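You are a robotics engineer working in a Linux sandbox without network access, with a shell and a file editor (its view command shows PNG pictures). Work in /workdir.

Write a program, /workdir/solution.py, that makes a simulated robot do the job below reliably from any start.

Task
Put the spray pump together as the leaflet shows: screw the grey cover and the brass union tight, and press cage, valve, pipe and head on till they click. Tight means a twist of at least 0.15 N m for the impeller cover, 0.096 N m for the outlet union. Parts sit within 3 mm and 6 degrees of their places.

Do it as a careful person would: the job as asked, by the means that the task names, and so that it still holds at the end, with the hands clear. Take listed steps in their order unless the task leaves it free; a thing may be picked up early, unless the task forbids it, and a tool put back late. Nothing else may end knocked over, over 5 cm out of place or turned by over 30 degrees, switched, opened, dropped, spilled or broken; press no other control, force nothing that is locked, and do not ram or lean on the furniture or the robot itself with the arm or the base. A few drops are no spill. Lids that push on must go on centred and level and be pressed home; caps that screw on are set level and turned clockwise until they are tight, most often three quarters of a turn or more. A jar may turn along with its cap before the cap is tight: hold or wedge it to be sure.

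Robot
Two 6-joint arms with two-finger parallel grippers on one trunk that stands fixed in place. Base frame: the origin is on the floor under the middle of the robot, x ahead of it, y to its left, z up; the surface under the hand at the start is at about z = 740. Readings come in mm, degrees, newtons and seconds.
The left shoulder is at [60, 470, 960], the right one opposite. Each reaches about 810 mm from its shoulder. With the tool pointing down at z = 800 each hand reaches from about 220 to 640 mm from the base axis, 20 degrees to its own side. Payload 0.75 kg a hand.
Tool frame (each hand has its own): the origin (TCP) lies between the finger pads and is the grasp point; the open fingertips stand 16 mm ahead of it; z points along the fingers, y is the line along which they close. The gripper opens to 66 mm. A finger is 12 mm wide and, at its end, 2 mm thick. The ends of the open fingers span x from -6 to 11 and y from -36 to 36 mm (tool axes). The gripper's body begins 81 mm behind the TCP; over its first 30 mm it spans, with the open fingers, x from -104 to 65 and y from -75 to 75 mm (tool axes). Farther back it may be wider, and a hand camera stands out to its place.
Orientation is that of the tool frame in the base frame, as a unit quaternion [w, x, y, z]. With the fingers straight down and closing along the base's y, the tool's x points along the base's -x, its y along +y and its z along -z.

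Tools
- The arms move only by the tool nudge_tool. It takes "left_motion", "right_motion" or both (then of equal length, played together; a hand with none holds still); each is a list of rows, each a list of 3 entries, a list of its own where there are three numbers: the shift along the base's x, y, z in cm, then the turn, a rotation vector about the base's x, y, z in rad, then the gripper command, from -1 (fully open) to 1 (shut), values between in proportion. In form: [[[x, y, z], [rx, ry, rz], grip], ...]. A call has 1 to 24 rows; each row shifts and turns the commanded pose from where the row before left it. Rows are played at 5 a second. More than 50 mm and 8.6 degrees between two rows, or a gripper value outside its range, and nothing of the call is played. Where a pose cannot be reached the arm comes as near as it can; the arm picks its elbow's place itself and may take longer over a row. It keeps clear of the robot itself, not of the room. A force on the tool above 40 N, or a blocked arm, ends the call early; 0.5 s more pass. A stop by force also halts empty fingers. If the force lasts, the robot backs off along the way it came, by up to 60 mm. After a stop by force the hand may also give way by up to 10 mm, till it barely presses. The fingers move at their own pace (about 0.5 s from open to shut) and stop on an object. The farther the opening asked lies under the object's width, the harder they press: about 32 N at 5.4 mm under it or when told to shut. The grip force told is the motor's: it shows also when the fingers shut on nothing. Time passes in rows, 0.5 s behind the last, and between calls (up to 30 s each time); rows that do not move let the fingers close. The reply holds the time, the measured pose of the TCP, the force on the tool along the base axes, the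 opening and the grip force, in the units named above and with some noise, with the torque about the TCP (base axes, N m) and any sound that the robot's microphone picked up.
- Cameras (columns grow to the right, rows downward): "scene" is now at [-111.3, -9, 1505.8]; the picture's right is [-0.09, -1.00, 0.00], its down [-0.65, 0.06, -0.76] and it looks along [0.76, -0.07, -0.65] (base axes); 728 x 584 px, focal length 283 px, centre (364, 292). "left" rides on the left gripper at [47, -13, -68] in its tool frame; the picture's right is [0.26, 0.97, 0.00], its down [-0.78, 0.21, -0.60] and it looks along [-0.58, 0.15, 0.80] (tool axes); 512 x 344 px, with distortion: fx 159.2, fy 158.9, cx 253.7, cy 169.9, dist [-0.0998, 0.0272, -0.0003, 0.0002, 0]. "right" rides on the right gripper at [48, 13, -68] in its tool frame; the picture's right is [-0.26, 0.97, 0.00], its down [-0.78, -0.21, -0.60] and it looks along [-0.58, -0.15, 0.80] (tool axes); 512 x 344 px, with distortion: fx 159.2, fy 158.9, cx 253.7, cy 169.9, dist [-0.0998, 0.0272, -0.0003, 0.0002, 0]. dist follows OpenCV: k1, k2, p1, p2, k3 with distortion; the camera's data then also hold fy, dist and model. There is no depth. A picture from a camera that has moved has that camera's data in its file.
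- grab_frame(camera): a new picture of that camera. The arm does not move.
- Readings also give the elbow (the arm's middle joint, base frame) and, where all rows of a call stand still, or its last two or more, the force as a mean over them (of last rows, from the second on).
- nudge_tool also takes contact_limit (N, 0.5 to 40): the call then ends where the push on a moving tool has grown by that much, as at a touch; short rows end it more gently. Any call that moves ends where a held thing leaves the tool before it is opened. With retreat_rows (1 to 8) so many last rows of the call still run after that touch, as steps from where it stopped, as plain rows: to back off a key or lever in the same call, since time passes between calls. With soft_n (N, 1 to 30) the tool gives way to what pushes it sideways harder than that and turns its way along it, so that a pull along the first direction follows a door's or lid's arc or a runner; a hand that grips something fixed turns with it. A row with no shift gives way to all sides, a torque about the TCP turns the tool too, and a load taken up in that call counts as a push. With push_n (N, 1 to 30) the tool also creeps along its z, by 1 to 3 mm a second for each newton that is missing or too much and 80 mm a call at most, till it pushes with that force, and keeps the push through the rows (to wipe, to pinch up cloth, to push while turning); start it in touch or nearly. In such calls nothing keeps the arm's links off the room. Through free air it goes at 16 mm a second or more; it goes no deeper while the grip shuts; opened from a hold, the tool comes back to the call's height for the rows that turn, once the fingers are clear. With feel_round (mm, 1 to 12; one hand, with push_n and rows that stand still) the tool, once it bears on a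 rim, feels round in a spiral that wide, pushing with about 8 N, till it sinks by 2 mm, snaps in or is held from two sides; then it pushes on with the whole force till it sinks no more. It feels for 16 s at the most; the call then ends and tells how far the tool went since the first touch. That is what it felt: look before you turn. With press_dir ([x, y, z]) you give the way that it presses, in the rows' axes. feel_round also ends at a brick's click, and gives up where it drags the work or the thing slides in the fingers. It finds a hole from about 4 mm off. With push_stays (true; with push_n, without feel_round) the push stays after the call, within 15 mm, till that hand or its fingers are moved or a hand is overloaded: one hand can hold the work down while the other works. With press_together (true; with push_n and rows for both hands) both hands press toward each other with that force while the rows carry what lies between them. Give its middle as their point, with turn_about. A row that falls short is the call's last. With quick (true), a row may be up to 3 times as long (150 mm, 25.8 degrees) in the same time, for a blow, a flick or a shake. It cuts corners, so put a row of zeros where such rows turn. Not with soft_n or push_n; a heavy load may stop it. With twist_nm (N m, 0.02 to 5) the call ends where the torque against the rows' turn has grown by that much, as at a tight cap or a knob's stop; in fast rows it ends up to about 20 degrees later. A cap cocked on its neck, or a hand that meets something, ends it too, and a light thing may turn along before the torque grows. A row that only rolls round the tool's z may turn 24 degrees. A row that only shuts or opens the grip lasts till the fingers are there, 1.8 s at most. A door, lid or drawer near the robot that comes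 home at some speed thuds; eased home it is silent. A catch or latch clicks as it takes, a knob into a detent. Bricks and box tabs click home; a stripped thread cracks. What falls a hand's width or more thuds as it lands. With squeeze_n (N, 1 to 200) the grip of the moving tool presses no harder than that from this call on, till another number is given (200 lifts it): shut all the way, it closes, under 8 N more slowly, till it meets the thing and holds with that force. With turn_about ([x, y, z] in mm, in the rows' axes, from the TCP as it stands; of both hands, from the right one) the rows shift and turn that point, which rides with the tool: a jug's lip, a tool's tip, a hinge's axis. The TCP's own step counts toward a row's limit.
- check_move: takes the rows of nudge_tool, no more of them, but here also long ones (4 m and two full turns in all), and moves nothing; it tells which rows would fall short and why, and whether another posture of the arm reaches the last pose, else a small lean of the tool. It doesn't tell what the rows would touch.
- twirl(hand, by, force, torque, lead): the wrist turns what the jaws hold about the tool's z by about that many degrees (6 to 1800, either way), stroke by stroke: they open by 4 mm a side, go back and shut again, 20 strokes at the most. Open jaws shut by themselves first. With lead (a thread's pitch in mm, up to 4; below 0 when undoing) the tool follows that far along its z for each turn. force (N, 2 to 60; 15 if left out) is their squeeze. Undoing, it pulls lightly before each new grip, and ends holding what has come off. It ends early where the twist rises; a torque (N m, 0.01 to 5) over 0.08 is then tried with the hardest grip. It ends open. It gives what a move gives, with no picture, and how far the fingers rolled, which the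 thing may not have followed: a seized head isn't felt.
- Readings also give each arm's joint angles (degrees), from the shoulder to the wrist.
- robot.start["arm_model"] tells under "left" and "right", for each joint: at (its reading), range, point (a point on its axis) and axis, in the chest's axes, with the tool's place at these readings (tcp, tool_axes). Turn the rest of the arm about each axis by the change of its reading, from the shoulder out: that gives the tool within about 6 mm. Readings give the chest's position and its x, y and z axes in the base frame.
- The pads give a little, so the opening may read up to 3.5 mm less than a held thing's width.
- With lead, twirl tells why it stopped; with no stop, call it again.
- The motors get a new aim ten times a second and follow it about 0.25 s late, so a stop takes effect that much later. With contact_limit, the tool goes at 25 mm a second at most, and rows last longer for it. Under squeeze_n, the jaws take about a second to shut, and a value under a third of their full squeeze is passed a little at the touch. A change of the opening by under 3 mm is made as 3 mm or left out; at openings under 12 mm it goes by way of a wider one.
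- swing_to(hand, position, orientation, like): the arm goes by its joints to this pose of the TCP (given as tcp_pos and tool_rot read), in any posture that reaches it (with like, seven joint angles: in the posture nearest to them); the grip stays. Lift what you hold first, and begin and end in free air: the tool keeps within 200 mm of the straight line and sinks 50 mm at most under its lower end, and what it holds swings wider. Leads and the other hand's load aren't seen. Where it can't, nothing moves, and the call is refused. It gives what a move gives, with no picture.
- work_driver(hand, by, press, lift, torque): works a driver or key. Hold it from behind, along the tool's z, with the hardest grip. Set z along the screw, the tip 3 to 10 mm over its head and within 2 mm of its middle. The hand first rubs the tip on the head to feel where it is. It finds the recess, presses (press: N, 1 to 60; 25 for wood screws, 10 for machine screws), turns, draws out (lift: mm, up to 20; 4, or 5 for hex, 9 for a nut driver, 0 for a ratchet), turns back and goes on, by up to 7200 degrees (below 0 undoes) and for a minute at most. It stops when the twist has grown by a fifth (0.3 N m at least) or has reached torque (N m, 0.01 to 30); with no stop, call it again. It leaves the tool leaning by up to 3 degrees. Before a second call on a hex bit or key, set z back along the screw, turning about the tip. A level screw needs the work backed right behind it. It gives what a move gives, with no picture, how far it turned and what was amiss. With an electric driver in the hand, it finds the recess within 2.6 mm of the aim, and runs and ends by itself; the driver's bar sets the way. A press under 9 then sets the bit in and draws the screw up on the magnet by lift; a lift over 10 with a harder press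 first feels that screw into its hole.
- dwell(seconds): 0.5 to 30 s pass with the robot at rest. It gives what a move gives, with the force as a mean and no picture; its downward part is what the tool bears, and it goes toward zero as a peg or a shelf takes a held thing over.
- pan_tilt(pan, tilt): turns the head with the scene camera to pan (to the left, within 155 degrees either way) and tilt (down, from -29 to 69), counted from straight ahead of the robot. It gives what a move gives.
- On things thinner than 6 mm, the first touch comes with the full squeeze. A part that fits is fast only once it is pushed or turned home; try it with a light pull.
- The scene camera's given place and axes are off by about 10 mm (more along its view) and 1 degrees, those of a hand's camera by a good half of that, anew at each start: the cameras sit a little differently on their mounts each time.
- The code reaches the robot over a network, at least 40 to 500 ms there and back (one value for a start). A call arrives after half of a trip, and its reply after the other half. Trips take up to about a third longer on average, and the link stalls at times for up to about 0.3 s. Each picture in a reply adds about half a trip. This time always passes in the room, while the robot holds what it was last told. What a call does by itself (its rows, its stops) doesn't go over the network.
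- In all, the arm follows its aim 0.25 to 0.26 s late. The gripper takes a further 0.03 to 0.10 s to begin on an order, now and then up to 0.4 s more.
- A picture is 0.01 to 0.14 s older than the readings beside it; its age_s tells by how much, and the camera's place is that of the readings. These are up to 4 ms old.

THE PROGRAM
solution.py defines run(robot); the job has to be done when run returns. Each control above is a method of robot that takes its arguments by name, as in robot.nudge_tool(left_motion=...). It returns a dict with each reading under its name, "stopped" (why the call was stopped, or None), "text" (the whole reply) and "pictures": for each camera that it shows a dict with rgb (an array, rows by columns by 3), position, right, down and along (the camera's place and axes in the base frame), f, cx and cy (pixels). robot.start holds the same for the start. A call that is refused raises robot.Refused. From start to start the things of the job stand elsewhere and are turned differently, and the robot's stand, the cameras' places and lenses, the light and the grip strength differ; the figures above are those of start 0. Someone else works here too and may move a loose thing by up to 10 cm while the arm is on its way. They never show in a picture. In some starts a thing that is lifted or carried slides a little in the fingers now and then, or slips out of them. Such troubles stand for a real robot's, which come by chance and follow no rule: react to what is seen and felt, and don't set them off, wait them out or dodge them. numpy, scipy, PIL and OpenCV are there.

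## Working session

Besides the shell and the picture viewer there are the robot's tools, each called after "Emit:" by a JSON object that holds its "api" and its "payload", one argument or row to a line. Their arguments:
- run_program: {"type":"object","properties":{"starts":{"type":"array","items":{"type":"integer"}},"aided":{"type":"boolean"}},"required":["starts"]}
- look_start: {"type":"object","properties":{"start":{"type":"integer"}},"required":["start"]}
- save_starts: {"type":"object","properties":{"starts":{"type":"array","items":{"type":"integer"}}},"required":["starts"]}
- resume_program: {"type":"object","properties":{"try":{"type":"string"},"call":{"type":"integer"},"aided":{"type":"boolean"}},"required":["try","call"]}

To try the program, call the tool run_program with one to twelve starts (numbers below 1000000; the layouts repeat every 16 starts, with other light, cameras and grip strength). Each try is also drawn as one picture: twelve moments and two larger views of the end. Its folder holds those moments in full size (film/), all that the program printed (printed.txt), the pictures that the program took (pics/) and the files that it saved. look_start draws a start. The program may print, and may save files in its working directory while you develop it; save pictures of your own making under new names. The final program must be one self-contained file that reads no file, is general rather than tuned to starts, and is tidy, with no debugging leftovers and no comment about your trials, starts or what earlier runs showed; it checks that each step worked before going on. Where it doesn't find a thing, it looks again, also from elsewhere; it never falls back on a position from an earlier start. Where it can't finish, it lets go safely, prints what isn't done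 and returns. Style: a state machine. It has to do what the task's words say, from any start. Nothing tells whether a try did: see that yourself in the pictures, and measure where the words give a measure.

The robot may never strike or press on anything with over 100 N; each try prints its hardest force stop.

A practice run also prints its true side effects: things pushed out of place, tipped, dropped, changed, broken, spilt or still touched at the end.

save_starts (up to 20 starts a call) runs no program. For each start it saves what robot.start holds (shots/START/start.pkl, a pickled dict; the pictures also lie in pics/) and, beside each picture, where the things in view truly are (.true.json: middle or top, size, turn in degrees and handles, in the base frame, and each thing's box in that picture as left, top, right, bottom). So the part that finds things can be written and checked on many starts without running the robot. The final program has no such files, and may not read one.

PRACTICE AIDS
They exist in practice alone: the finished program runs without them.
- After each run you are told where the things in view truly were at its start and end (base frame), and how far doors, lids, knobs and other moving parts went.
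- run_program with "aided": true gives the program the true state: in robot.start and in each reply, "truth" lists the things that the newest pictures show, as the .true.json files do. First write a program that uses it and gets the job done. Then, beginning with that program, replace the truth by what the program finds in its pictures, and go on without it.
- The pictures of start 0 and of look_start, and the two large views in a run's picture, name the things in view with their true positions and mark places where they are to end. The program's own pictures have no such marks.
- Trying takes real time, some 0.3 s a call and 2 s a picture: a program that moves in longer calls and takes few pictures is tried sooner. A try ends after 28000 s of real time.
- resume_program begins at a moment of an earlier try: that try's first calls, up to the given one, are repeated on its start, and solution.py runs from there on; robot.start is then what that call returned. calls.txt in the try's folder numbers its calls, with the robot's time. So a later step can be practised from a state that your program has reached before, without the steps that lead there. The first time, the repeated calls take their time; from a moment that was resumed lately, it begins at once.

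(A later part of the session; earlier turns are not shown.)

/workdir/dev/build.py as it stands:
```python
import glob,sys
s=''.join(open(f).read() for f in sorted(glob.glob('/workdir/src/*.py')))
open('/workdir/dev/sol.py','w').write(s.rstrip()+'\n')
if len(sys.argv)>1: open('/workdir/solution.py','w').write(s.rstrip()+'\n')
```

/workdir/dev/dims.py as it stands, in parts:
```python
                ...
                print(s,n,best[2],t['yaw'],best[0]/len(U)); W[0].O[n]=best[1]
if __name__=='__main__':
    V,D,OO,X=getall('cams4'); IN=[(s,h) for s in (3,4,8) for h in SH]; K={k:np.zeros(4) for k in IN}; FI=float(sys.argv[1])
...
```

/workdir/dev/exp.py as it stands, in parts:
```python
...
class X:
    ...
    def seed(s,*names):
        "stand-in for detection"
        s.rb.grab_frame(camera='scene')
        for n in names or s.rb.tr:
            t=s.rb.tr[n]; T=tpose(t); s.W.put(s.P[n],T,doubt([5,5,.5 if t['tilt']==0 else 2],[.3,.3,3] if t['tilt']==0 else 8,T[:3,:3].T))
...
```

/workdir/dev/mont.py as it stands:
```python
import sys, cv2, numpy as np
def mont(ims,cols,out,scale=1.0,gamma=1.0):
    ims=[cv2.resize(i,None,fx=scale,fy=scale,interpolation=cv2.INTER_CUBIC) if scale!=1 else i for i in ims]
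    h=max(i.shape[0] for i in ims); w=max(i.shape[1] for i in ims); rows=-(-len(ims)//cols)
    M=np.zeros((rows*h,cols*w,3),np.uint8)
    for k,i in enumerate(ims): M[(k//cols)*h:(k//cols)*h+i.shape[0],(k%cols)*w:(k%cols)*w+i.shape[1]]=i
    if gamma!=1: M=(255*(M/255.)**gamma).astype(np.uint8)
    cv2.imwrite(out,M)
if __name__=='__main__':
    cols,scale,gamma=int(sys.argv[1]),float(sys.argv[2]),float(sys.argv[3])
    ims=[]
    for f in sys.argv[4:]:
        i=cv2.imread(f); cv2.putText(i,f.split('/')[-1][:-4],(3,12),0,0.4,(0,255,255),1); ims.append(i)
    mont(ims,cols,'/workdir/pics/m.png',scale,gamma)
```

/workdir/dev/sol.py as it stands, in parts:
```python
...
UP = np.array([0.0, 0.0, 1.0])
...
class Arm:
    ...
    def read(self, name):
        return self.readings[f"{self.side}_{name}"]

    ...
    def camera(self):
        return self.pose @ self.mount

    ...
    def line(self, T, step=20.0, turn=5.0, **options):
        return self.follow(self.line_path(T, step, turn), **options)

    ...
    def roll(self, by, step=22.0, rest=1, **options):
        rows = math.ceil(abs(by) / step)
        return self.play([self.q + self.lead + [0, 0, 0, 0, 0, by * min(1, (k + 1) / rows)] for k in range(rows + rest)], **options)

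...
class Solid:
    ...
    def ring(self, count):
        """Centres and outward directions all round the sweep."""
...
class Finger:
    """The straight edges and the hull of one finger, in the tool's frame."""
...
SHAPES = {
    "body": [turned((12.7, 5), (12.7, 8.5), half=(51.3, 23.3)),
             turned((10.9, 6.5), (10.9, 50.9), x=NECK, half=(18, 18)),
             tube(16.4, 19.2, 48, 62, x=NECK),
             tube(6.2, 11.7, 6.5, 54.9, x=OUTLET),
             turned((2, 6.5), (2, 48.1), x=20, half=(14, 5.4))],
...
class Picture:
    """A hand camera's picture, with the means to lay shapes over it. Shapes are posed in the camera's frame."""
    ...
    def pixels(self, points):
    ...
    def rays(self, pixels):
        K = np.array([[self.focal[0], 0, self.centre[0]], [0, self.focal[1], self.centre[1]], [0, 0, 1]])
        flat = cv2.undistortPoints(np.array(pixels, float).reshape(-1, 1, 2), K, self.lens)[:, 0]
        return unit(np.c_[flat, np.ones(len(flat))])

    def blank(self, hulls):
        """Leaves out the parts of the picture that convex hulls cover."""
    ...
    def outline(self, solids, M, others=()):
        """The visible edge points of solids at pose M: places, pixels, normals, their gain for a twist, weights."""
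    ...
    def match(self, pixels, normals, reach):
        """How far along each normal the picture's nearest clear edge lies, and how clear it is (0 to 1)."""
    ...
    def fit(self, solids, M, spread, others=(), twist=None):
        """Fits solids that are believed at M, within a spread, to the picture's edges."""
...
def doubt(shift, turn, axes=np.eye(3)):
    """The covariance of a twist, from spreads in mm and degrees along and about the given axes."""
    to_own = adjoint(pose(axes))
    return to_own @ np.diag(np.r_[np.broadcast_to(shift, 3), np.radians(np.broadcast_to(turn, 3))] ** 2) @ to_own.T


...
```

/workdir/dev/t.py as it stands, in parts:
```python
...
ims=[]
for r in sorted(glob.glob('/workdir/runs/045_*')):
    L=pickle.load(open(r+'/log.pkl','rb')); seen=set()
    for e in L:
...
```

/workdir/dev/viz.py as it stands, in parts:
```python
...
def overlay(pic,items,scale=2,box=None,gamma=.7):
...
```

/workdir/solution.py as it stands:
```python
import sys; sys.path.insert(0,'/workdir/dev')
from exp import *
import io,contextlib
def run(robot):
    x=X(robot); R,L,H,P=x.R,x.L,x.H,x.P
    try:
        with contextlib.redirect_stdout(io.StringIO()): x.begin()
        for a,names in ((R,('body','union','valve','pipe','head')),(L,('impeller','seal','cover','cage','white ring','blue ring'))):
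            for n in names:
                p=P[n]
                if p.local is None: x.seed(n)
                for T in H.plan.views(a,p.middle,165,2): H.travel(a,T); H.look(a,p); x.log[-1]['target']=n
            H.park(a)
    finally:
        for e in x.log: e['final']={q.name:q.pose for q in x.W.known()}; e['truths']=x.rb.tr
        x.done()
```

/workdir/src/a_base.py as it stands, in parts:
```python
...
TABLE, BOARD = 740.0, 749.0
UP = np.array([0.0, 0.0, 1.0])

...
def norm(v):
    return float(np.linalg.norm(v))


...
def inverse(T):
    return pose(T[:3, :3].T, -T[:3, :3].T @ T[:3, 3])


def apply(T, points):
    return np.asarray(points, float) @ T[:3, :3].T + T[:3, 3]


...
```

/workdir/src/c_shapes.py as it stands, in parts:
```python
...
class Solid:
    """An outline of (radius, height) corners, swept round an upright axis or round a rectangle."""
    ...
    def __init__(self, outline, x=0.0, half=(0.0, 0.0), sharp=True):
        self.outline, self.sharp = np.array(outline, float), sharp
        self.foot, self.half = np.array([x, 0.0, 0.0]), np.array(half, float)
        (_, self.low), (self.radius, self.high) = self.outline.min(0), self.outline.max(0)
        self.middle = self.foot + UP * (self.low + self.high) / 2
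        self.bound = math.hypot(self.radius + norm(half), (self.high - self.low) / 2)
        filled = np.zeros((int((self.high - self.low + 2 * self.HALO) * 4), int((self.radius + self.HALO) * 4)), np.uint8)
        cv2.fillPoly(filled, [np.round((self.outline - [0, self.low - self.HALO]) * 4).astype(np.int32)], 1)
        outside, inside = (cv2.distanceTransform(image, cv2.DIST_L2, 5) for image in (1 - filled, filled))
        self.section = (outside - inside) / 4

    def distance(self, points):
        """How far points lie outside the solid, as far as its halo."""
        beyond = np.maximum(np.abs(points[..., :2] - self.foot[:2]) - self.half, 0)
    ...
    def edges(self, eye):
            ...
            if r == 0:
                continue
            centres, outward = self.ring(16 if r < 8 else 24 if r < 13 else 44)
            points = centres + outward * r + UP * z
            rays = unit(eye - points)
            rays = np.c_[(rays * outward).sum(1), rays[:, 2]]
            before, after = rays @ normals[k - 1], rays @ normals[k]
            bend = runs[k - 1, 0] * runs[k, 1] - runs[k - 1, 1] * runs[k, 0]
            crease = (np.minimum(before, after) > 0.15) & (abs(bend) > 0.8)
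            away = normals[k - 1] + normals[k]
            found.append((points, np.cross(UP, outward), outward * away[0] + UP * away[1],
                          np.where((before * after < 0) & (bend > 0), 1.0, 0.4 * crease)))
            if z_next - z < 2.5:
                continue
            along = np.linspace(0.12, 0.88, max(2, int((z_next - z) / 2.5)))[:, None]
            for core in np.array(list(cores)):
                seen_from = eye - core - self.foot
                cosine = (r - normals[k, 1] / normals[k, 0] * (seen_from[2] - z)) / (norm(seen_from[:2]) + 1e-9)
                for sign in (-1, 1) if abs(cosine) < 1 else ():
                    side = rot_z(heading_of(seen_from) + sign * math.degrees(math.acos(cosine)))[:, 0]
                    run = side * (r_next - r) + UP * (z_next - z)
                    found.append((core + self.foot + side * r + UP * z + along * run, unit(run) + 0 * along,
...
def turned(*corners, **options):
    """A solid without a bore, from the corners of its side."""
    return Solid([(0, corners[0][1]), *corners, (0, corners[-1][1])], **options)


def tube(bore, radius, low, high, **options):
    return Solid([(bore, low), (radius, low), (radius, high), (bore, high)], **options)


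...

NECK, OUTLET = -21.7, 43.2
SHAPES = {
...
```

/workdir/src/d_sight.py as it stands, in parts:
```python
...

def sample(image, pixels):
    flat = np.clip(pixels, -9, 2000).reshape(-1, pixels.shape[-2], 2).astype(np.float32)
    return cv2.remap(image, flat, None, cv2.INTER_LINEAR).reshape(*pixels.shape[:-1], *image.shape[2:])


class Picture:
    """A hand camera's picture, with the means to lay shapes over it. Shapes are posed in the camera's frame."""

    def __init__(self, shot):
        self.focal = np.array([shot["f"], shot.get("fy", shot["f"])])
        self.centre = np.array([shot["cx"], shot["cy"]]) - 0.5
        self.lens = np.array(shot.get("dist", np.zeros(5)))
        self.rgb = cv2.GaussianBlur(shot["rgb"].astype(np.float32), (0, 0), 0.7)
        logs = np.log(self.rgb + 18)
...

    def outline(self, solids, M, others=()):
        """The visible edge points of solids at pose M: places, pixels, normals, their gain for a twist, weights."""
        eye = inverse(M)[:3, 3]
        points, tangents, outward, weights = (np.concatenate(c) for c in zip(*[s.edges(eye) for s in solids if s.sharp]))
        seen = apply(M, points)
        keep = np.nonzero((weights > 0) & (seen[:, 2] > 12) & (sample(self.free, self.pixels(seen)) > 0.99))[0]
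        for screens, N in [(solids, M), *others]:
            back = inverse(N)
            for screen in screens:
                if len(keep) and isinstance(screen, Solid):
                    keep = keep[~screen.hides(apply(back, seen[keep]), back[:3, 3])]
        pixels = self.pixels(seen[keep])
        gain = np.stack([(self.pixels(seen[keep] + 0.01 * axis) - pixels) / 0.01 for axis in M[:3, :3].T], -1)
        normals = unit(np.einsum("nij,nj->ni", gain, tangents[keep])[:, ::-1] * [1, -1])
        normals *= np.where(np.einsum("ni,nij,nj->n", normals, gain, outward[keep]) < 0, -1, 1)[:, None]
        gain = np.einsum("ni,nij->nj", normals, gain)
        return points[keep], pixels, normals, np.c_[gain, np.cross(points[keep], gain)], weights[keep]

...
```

View /workdir/pics/m.png

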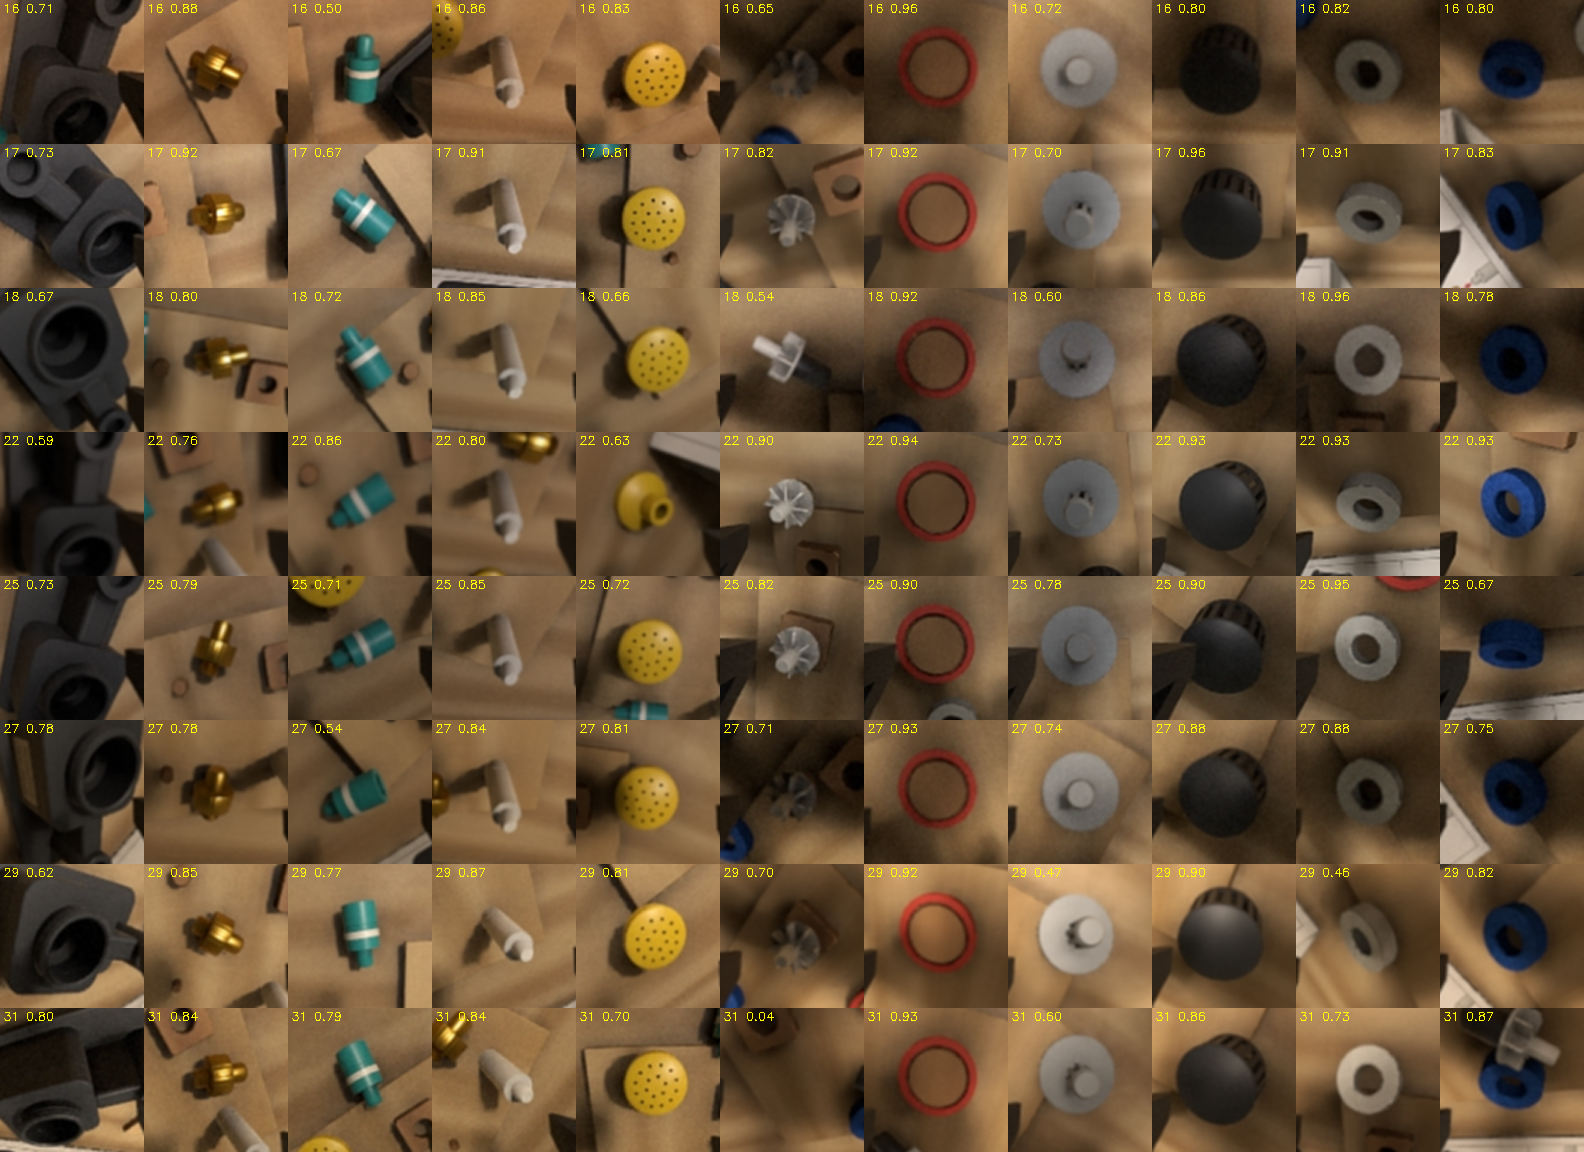

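```bash
cd /workdir/dev; cat > colors.py <<'EOF'
from viz import *
import pickle,glob
def surface(solids,step=1.5):
    P=[]
    for s in solids:
        O=s.outline
        for (r0,z0),(r1,z1) in zip(O,np.roll(O,-1,0)):
            for t in np.linspace(0,1,max(2,int(math.hypot(r1-r0,z1-z0)/step))):
                r,z=r0+t*(r1-r0),z0+t*(z1-z0); c,o=s.ring(max(8,int(r*5))); P.append(c+o*r+UP*z)
        if s.half.any():
            g=np.stack(np.meshgrid(np.arange(-s.half[0],s.half[0],1.),np.arange(-s.half[1],s.half[1],1.),[s.high]),-1).reshape(-1,3); P.append(g+s.foot)
    return np.concatenate(P)
SURF={n:surface(SHAPES[n]) for n in SHAPES}
def mask(p,n,M):
    m=np.zeros((344,512),np.uint8); X=apply(M,SURF[n]); X=X[X[:,2]>10]; u=np.round(p.pixels(X)).astype(int); u=u[(u>=0).all(1)&(u<[512,344]).all(1)]; m[u[:,1],u[:,0]]=1
    return cv2.morphologyEx(m,cv2.MORPH_CLOSE,np.ones((4,4),np.uint8))
def load(e):
    p=Picture(e['shot']); p.blank([apply(inverse(e['mount']),h) for s in(-1,1) for h in Finger(s,e['gap']).hulls]); return p
if __name__=='__main__':
  D={n:[] for n in [*SHAPES,'wood']}
  for r in sorted(glob.glob('/workdir/runs/045_*'))+['/workdir/runs/044_start3','/workdir/runs/038_start3']:
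    L=pickle.load(open(r+'/log.pkl','rb'))
    for e in L[4::1 if '045' in r else 3]:
        p=load(e); gy,gx=np.mgrid[:344,:512]; rays=p.rays(np.c_[gx.ravel(),gy.ravel()])@e['cam'][:3,:3].T
        t=(740-e['cam'][2,3])/np.minimum(rays[:,2],-1e-3); X=(e['cam'][:3,3]+rays*t[:,None]).reshape(344,512,3)
        roi=(X[...,0]>230)&(X[...,0]<680)&(X[...,1]>-520)&(X[...,1]<420)&(p.free>.5)
        lg=np.log(cv2.GaussianBlur(e['shot']['rgb'].astype(np.float32),(0,0),1.)+3); f=np.dstack([lg[...,0]-lg[...,1],lg[...,2]-lg[...,1],lg.mean(2)])
        wood=np.median(f[roi],0); f=f-wood; anyp=np.zeros((344,512),np.uint8)
        for n,T in e['parts'].items():
            g=e['fits'].get(n); m=mask(p,n,g[0] if g and g[1]>.6 else inverse(e['cam'])@T); anyp|=m
            if g and g[1]>.6 and g[2]>30 and '045' in r:
                v=f[(cv2.erode(m,np.ones((3,3),np.uint8))>0)&(p.free>.5)]
                if len(v)>30: D[n].append(v[np.random.choice(len(v),100)])
        v=f[roi&(cv2.dilate(anyp,np.ones((15,15),np.uint8))==0)]; D['wood'].append(v[np.random.choice(len(v),1000)])
        if e is L[4]: print(r[-2:],np.round(wood,2).tolist())
  ims=[]
  for n,v in D.items():
    v=np.concatenate(v); print(n,[np.round(np.percentile(v[:,k],[2,10,50,90,98]),2).tolist() for k in range(3)])
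    im=np.full((300,300,3),255,np.uint8)
    for a in np.arange(-2,2.1,.5): cv2.line(im,(int(200+a*100),0),(int(200+a*100),300),(200,200,200) if a else (0,0,0)); cv2.line(im,(0,int(170-a*100)),(300,int(170-a*100)),(200,200,200) if a else (0,0,0))
    u=np.c_[200+v[:,0]*100,170-v[:,1]*100].astype(int).clip(0,299); c=cv2.applyColorMap(np.clip((v[:,2]+2)/3*255,0,255).astype(np.uint8)[:,None],cv2.COLORMAP_JET)[:,0]; im[u[:,1],u[:,0]]=c
    cv2.putText(im,n,(3,14),0,.5,(0,0,0),1); ims.append(im)
  mont(ims,4,'/workdir/pics/m.png')
EOF
OMP_NUM_THREADS=1 python3 colors.py
```

```text
16 [0.3199999928474426, -0.4300000071525574, 4.550000190734863]
17 [0.23000000417232513, -0.3199999928474426, 4.820000171661377]
18 [0.2199999988079071, -0.3400000035762787, 4.619999885559082]
22 [0.25, -0.3499999940395355, 4.409999847412109]
25 [0.23999999463558197, -0.3400000035762787, 4.480000019073486]
27 [0.27000001072883606, -0.4300000071525574, 4.559999942779541]
29 [0.25, -0.4000000059604645, 4.840000152587891]
31 [0.25999999046325684, -0.41999998688697815, 4.679999828338623]
t3 [0.17000000178813934, -0.2800000011920929, 4.940000057220459]
t3 [0.18000000715255737, -0.30000001192092896, 4.590000152587891]
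body [[-0.22, -0.2, -0.13, 0.04, 0.09], [-0.19, -0.08, 0.25, 0.33, 0.36], [-3.08, -2.38, -1.16, -0.44, -0.11]]
impeller [[-0.19, -0.16, -0.13, 0.02, 0.12], [-0.22, -0.04, 0.22, 0.27, 0.31], [-1.65, -1.17, -0.16, 0.32, 0.57]]
seal [[0.32, 0.48, 0.72, 0.85, 0.97], [-0.16, -0.07, 0.06, 0.16, 0.2], [-1.45, -1.08, -0.47, -0.12, 0.22]]
cover [[-0.22, -0.21, -0.19, -0.11, -0.04], [0.07, 0.19, 0.3, 0.33, 0.35], [-1.24, -0.81, -0.01, 0.36, 0.73]]
blue ring [[-1.11, -0.99, -0.81, -0.3, -0.12], [0.33, 0.65, 0.95, 1.05, 1.19], [-2.21, -1.67, -0.88, -0.3, 0.01]]
white ring [[-0.19, -0.18, -0.16, -0.09, -0.03], [0.04, 0.15, 0.23, 0.27, 0.29], [-0.95, -0.53, 0.1, 0.58, 1.01]]
cage [[-0.22, -0.2, -0.15, 0.02, 0.11], [-0.17, -0.0, 0.23, 0.33, 0.35], [-2.17, -1.78, -1.06, -0.42, -0.04]]
union [[-0.11, -0.0, 0.15, 0.29, 0.37], [-1.74, -1.51, -1.01, -0.36, -0.14], [-1.79, -1.51, -0.93, 0.03, 0.49]]
valve [[-1.35, -1.23, -0.86, -0.29, -0.2], [0.08, 0.18, 0.29, 0.32, 0.33], [-1.52, -1.01, -0.31, 0.24, 0.53]]
pipe [[-0.18, -0.16, -0.1, -0.01, 0.02], [-0.09, -0.02, 0.18, 0.26, 0.28], [-0.72, -0.46, 0.07, 0.41, 0.58]]
head [[-0.05, -0.02, 0.0, 0.06, 0.14], [-1.56, -1.34, -1.09, -0.59, -0.27], [-1.28, -0.89, -0.15, 0.15, 0.4]]
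wood [[-0.04, -0.03, 0.0, 0.04, 0.1], [-0.18, -0.08, -0.0, 0.04, 0.07], [-1.02, -0.53, 0.04, 0.28, 0.47]]
```

View /workdir/pics/m.png

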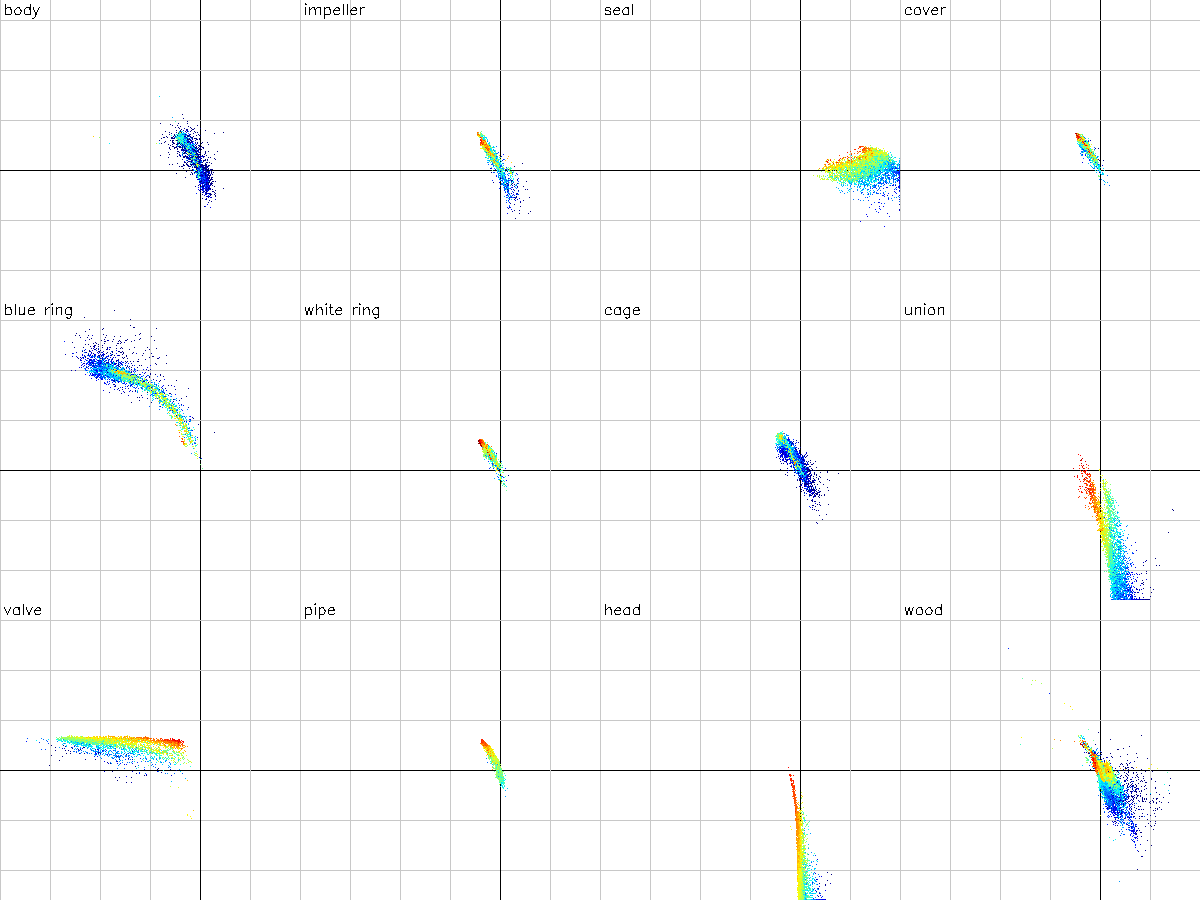

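```bash
cd /workdir/dev
cat > t.py <<'EOF'
from colors import *
ims=[]
for r,n,c in (('042','valve',752),('042','valve',762),('042','valve',787),('042','valve',793),('040','union',572),('040','union',582),('040','union',603),('044','head',898),('044','head',919),('044','pipe',846),('038','cover',347),('038','cage',480)):
    L=pickle.load(open(glob.glob('/workdir/runs/%s_*'%r)[0]+'/log.pkl','rb')); e=[e for e in L if e['n']<=c][-1]; p=load(e); f=e['fits'][n]
    cc=p.pixels(apply(f[0],[0,0,TH[n]/2])).astype(int); h=50; box=(max(0,cc[0]-h),max(0,cc[1]-h),cc[0]+h,cc[1]+h)
    im=overlay(p,[(SHAPES[n],f[0],[])],4,box,.6); cv2.putText(im,'%s %.2f'%(n,f[1]),(3,14),0,.5,(0,255,255),1); ims.append(im)
mont(ims,4,'/workdir/pics/m.png'); print({n:t['size'] for n,t in pickle.load(open('/workdir/runs/045_start16/log.pkl','rb'))[0]['truths'].items()})
EOF
OMP_NUM_THREADS=1 python3 t.py
```

```text
{'body': [128.0, 72.0, 63.0], 'impeller': [30.0, 29.0, 50.0], 'seal': [51.0, 50.0, 4.0], 'blue ring': [42.0, 40.0, 14.0], 'white ring': [42.0, 40.0, 12.0], 'cover': [52.0, 52.0, 40.0], 'cage': [50.0, 50.0, 32.0], 'union': [26.0, 25.0, 34.0], 'valve': [22.0, 21.0, 40.0], 'pipe': [17.0, 17.0, 68.0], 'head': [38.0, 37.0, 30.0]}
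```

View /workdir/pics/m.png

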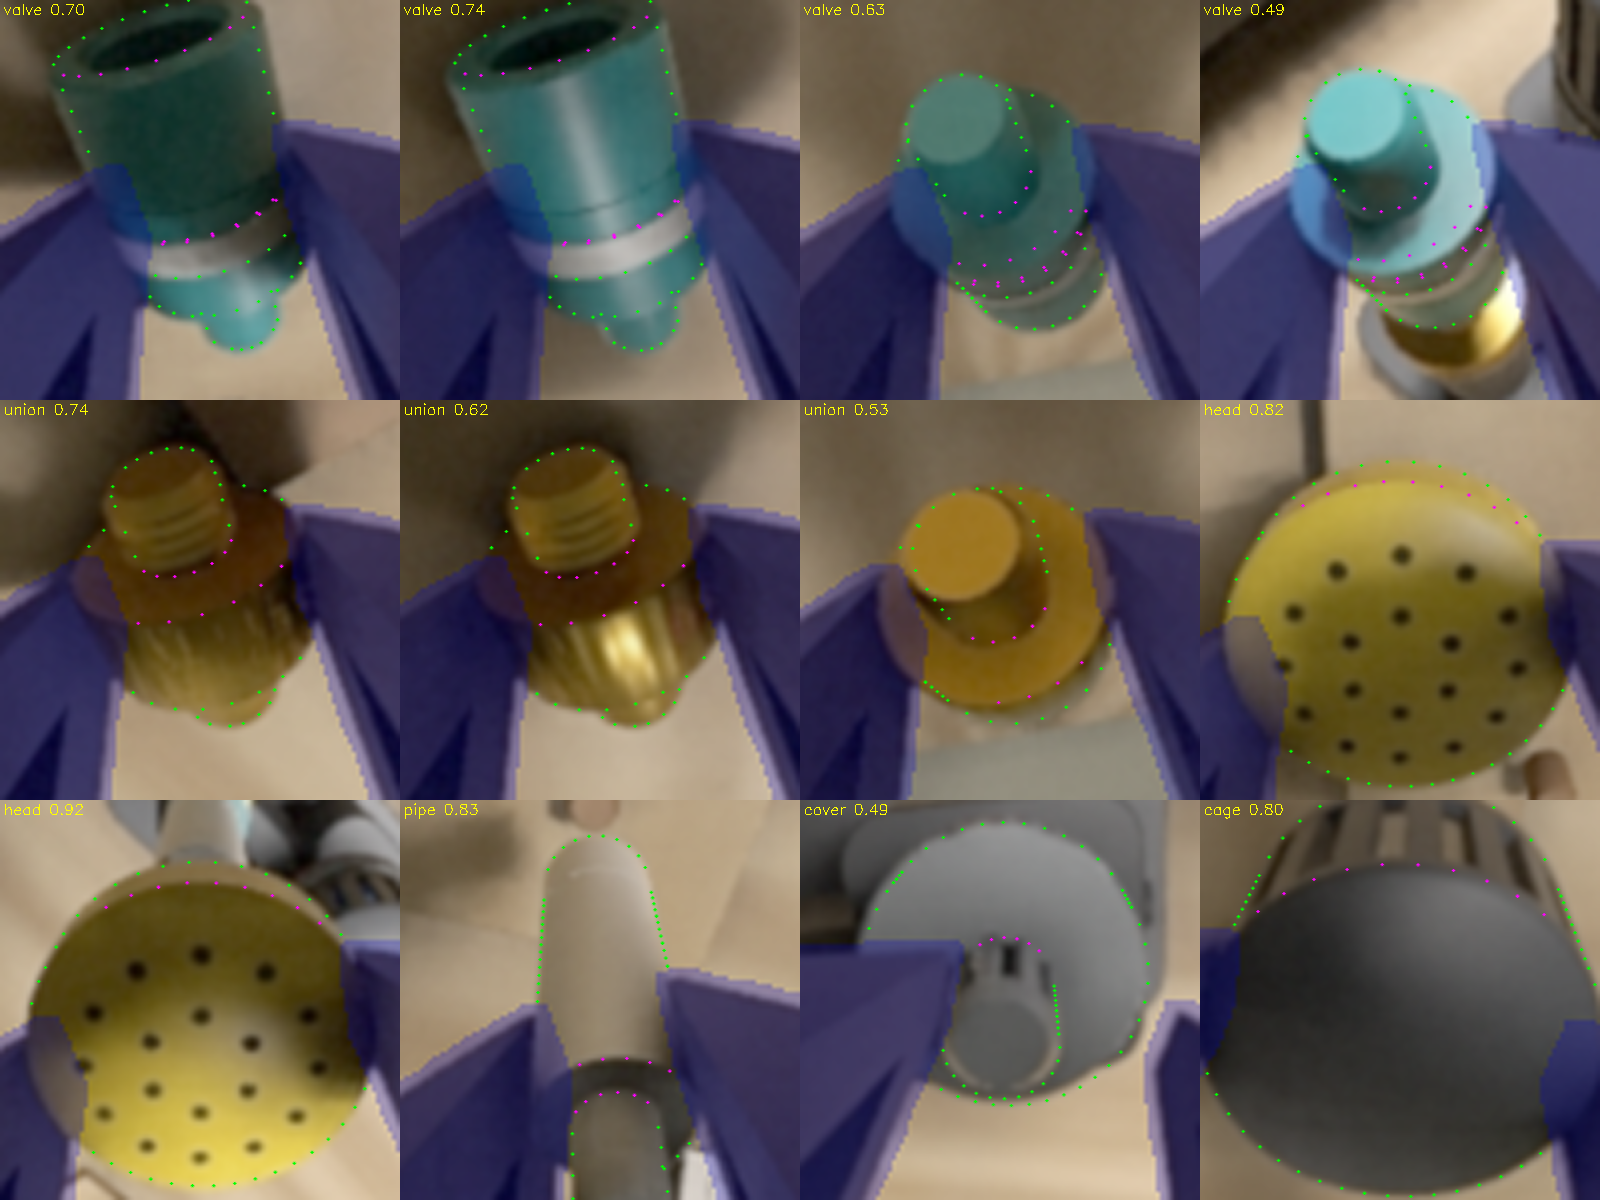

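```bash
cd /workdir; python3 - <<'EOF'
s=open('/workdir/src/c_shapes.py').read()
s=s.replace("crease = (np.minimum(before, after) > 0.15) & (abs(bend) > 0.8)","level = max(abs(normals[k - 1, 1]), abs(normals[k, 1])) > 0.95\n            crease = (np.minimum(before, after) > 0.15) & (abs(bend) > (0.5 if level else 0.8))")
open('/workdir/src/c_shapes.py','w').write(s)
EOF
python3 dev/build.py; cd dev; cat > dims2.py <<'EOF'
from colors import *
import sys,random
MOD={
'valve':(dict(rb=6,r=10,z1=18,rw=10.6,z2=22.5,zs=28,rs=5.6,zc=38.7,rt=4.6),lambda rb,r,z1,rw,z2,zs,rs,zc,rt:[Solid([(0,12),(rb,12),(rb,0),(r,0),(r,z1),(rw,z1),(rw,z2),(r,z2),(r,zs),(rs,zs),(rs,zc),(rt,40),(0,40)])],['r']),
'union':(dict(r0=4.5,zc0=1,rt=5.4,z1=8.5,r=12.3,z2=22,rs=5.9,zc=32.7,r1=4.9),lambda r0,zc0,rt,z1,r,z2,rs,zc,r1:[turned((r0,0),(rt,zc0),(rt,z1),(r,z1),(r,z2),(rs,z2),(rs,zc),(r1,34))],[]),
'pipe':(dict(r=8,rs=4.6,zs=56,zc=66.8,rt=3.6,r0=8.4),lambda r,rs,zs,zc,rt,r0:[turned((r0,0),(r,zs),(rs,zs),(rs,zc),(rt,68))],[]),
'head':(dict(rb=5,r=7.8,z0=15,r1=7.8,z1=21.2,R=18.9,z2=28.6,rt=13),lambda rb,r,z0,r1,z1,R,z2,rt:[Solid([(0,12),(rb,12),(rb,0),(r,0),(r,z0),(r1,z1-.5),(R,z1),(R,z2),(rt,30),(0,30)])],['R']),
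'cover':(dict(R=26.1,z1=11.4,r=8.7,zc=38,rt=7.2,zt=39.8),lambda R,z1,r,zc,rt,zt:[turned((R,0),(R,z1),(r,z1),(r,zc),(rt,zt))],['R']),
'impeller':(dict(r=7.7,z0=24,R=15.1,z1=25.2,rs=4.4,zc=49,rt=3.4),lambda r,z0,R,z1,rs,zc,rt:[turned((r,0),(r,z0+.4)),turned((R,z0),(R,z1)),turned((14,25.2),(13,31),sharp=False),turned((rs,31),(rs,zc),(rt,50))],[]),
'body':(dict(rc=12.7,z0=5,z1=8.5,hx=64,hy=36,rh=10.9,H=28.9,zh=51.5,nx=-21.7,nb=16.4,nr=19.2,nz=62.7,ox=43.2,ob=6.2,orr=11.7,oz=55,zb=48.1),
 lambda rc,z0,z1,hx,hy,rh,H,zh,nx,nb,nr,nz,ox,ob,orr,oz,zb:[turned((rc,z0),(rc,z1),half=(hx-rc,hy-rc)),turned((rh,6.5),(rh,zh),x=nx,half=(H-rh,H-rh)),tube(nb,nr,48,nz,x=nx),tube(ob,orr,6.5,oz,x=ox),turned((2,6.5),(2,zb),x=20,half=(14,5.4))],['hx','nz']),
}
def score(p,so,M,ot):
    f=p.fit(so,M,doubt(1.5,2),ot,twist=np.zeros(6))
    _,px,nr,_,w=p.outline(so,f.pose,ot)
    if len(px)<8: return 0,f
    o,c=p.match(px,nr,2); return (c*w/(1+(o/.6)**2)).sum()/w.sum(),f
for n in sys.argv[1:]:
    par,mk,fixed=MOD[n]; near=[];far=[]
    for r in sorted(glob.glob('/workdir/runs/04[0-5]_*')+glob.glob('/workdir/runs/03[18]_*')+glob.glob('/workdir/runs/025_*')):
        try: L=pickle.load(open(r+'/log.pkl','rb'))
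        except: continue
        for e in L:
            f=e['fits'].get(n)
            if f and f[1]>.44 and f[2]>35 and 'rgb' in e['shot'] and '043' not in r:
                d=norm(apply(f[0],[0,0,TH[n]/2]))
                if d<190: (far if '045' in r else near).append(e)
    random.seed(0); random.shuffle(near); random.shuffle(far); E=near[:18]+far[:(8 if n=='body' else 14)]; items=[]
    for e in E:
        M={k:inverse(e['cam'])@T for k,T in e['parts'].items()}; items.append([load(e),e['fits'][n][0],[(SHAPES[o],M[o]) for o in M if o!=n and norm(M[o][:3,3]-M[n][:3,3])<90]])
    def total(par,keep=False):
        so=mk(**par); t=0
        for it in items:
            s,f=score(it[0],so,it[1],it[2]); t+=s
            if keep: it[1]=f.pose
        return t/len(items)
    old=np.mean([score(it[0],SHAPES[n],it[1],it[2])[0] for it in items]); best=total(par,True)
    for step in (.6,.3):
        for k in par:
            if k in fixed: continue
            for sg in (1,-1):
                moved=False
                for _ in range(3):
                    q={**par,k:round(par[k]+sg*step,2)}; t=total(q)
                    if t>best+.001: par,best,moved=q,t,True
                    else: break
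                if moved: break
        best=total(par,True)
    print(n,len(items),'%.3f -> %.3f'%(old,best),par,flush=True)
EOF
export OMP_NUM_THREADS=1; (timeout 560 python3 dims2.py valve union pipe head > /tmp/a.txt 2>&1 &  timeout 560 python3 dims2.py cover impeller body > /tmp/b.txt 2>&1; wait); cat /tmp/a.txt /tmp/b.txt
```

```text
valve 32 0.565 -> 0.660 {'rb': 7.5, 'r': 10, 'z1': 17.4, 'rw': 10.0, 'z2': 23.1, 'zs': 28.6, 'rs': 5.0, 'zc': 38.1, 'rt': 4.0}
union 32 0.645 -> 0.652 {'r0': 5.4, 'zc0': 1, 'rt': 4.8, 'z1': 9.1, 'r': 12.3, 'z2': 21.4, 'rs': 5.9, 'zc': 31.5, 'r1': 4.3}
pipe 32 0.700 -> 0.715 {'r': 8.6, 'rs': 4.6, 'zs': 56, 'zc': 65.9, 'rt': 3.6, 'r0': 8.4}
head 32 0.733 -> 0.753 {'rb': 5.9, 'r': 7.8, 'z0': 15, 'r1': 7.8, 'z1': 20.6, 'R': 18.9, 'z2': 28.6, 'rt': 13}
cover 32 0.669 -> 0.684 {'R': 26.1, 'z1': 11.7, 'r': 8.1, 'zc': 38, 'rt': 7.8, 'zt': 39.5}
impeller 25 0.636 -> 0.664 {'r': 7.7, 'z0': 24.9, 'R': 15.1, 'z1': 25.2, 'rs': 4.1, 'zc': 49.6, 'rt': 3.4}
body 26 0.665 -> 0.668 {'rc': 12.7, 'z0': 5.3, 'z1': 9.1, 'hx': 64, 'hy': 36, 'rh': 10.9, 'H': 28.9, 'zh': 51.5, 'nx': -21.7, 'nb': 16.4, 'nr': 19.2, 'nz': 62.7, 'ox': 43.8, 'ob': 6.2, 'orr': 11.7, 'oz': 55, 'zb': 48.1}
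```

```bash
cd /workdir; python3 - <<'EOF'
s=open('src/c_shapes.py').read()
i=s.index('NECK, OUTLET = ')
s=s[:i]+'''NECK, OUTLET = -21.7, 43.5
SHAPES = {
    "body": [tube(16.4, 19.2, 48, 62.7, x=NECK), tube(6.2, 11.7, 6.5, 55, x=OUTLET),
             turned((12.7, 5.3), (12.7, 9), half=(51.3, 23.3)),
             turned((10.9, 6.5), (10.9, 51.5), x=NECK, half=(18, 18)),
             turned((2, 6.5), (2, 48.1), x=20, half=(14, 5.4))],
    "impeller": [turned((7.7, 0), (7.7, 24.6)), turned((15.1, 24.3), (15.1, 25.2)),
                 turned((14, 25.2), (13, 31), sharp=False), turned((4.2, 31), (4.2, 49.3), (3.4, 50))],
    "seal": [tube(20.3, 25.5, 0, 2.5)],
    "cover": [turned((26.1, 0), (26.1, 11.6), (8.4, 11.6), (8.4, 38.5), (7.5, 39.6))],
    "blue ring": [tube(9.3, 20.7, 0, 13)],
    "white ring": [tube(9.5, 21.0, 0, 11.3)],
    "cage": [Solid([(0, 0), (24.8, 0), (24.8, 29.9), (0, 32)])],
    "union": [turned((5.0, 0), (5.2, 9), (12.3, 9), (12.3, 21.6), (5.9, 21.6), (5.9, 31.8), (4.4, 34))],
    "valve": [Solid([(0, 12), (7.2, 12), (7.2, 0), (10, 0), (10, 17.6), (10.2, 17.6), (10.2, 22.9), (10, 22.9),
                     (10, 28.4), (5.1, 28.4), (5.1, 38.1), (4, 40), (0, 40)])],
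    "pipe": [turned((8.5, 0), (8.5, 56), (4.5, 56), (4.5, 66), (3.5, 68))],
    "head": [Solid([(0, 12), (5.8, 12), (5.8, 0), (7.8, 0), (7.8, 20.8), (18.9, 20.8), (18.9, 28.6), (13, 30), (0, 30)])],
}
'''
s=s.replace('''        self.section = (outside - inside) / 4
''','''        self.section = (outside - inside) / 4
        centres, outward = self.ring(16)
        self.rims = np.array([centres + outward * r + UP * z for r, z in self.outline if r > 0])
''')
s=s.replace("if z_next - z < 2.5:\n","if z_next - z < 2.5 or r_next == 0:\n")
open('src/c_shapes.py','w').write(s)

s=open('src/d_sight.py').read()
s=s.replace('''def sample(image''','''# Colours as log(red / green) and log(blue / green), taken against those of the table's wood.
TINTS = {"grey": (-0.17, 0.27), "red": (0.7, 0.05), "blue": (-0.8, 0.95), "teal": (-0.85, 0.28), "yellow": (0.05, -1.05)}


def sample(image''')
s=s.replace('''    def outline(self, solids''','''    def balance(self, camera):
        """Marks where the picture shows the work area, and takes its colours against the wood there."""
        height, width = self.free.shape
        grid = np.stack(np.meshgrid(np.arange(1.5, width, 4), np.arange(1.5, height, 4)), -1)
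        rays = (self.rays(grid) @ camera[:3, :3].T).reshape(*grid.shape[:2], 3)
        spots = camera[:2, 3] + rays[..., :2] * (BOARD - camera[2, 3]) / np.minimum(rays[..., 2:], -1e-3)
        inside = ((spots > WORK_AREA[0]) & (spots < WORK_AREA[1])).all(-1).astype(np.uint8)
        self.table = cv2.resize(inside, (width, height), interpolation=cv2.INTER_NEAREST) * self.free > 0
        logs = np.log(cv2.GaussianBlur(self.rgb, (0, 0), 0.7) + 3)
        self.colour, self.light = logs[..., [0, 2]] - logs[..., [1]], logs.mean(2)
        colours = self.colour[self.table if self.table.sum() > 2000 else self.free > 0][::7]
        woody = (np.abs(colours - [0.25, -0.4]) < [0.15, 0.25]).all(1)
        self.colour -= np.median(colours[woody] if woody.sum() > 100 else colours, 0)

    def stain(self, tint):
        """How much each pixel has of a tint, from 0 to 1."""
        own = np.array(TINTS[tint], np.float32)
        share = self.colour @ own / (own @ own)
        astray = np.linalg.norm(self.colour - np.clip(share, 0, 1.3)[..., None] * own, axis=2) / norm(own)
        return np.clip((share - 0.2) / 0.4, 0, 1) * np.clip((0.6 - astray) / 0.25, 0, 1)

    def silhouette(self, solids, M, margin=4):
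        """The mask of solids at pose M in a window round them, and that window's upper left pixel."""
        rims = [np.clip(self.pixels(apply(M, solid.rims)), -300, 800) for solid in solids]
        every = np.concatenate([rim.reshape(-1, 2) for rim in rims])
        corner = np.floor(every.min(0)).astype(int) - margin
        mask = np.zeros((np.ceil(every.max(0)).astype(int) + margin + 1 - corner)[::-1], np.uint8)
        for solid, rim in zip(solids, rims):
            rim = np.round((rim - corner) * 4).astype(np.int32)
            for k in range(len(rim) - 1):
                cv2.fillConvexPoly(mask, cv2.convexHull(rim[k:k + 2].reshape(-1, 2)), 1, shift=2)
            if solid.outline[0, 0] > 0:
                low, high = (cv2.fillConvexPoly(np.zeros_like(mask), cv2.convexHull(end), 1, shift=2) for end in rim[[0, -1]])
                mask[(low & high) > 0] = 0
        return mask, corner

    def outline(self, solids''')
s=s.replace('''class Picture:''','''def window(image, corner, shape):
    """A part of an image, with zeros where it reaches beyond the image."""
    move = np.array([[1, 0, -corner[0]], [0, 1, -corner[1]]], float)
    return cv2.warpAffine(image, move, (int(shape[1]), int(shape[0])), flags=cv2.INTER_NEAREST)


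class Picture:''')
open('src/d_sight.py','w').write(s)
s=open('src/a_base.py').read()
s=s.replace("UP = np.array","WORK_AREA = np.array([[185.0, -580.0], [765.0, 480.0]])\nUP = np.array")
open('src/a_base.py','w').write(s)
EOF
python3 dev/build.py; cd dev; cat > t.py <<'EOF'
from colors import *
import time
ims=[]
for r,k in (('16',20),('18',10),('22',18),('27',20),('29',28),('31',30),('25',12),('17',22)):
    L=pickle.load(open('/workdir/runs/045_start%s/log.pkl'%r,'rb')); e=L[k]; t=time.time(); p=load(e); p.balance(e['cam']); S={n:p.stain(n) for n in TINTS}; 
    im=np.zeros((344,512,3))
    for n,c in (('grey',(255,255,255)),('red',(0,0,255)),('blue',(255,0,0)),('teal',(200,200,0)),('yellow',(0,255,255))): im+=S[n][...,None]*c
    im[~p.table]*=.3; ims+=[e['shot']['rgb'][:240,56:456,::-1].copy(),im.clip(0,255).astype(np.uint8)[:240,56:456]]
print(time.time()-t); mont(ims,4,'/workdir/pics/m.png')
EOF
OMP_NUM_THREADS=1 python3 t.py
```

```text
0.05010795593261719
```

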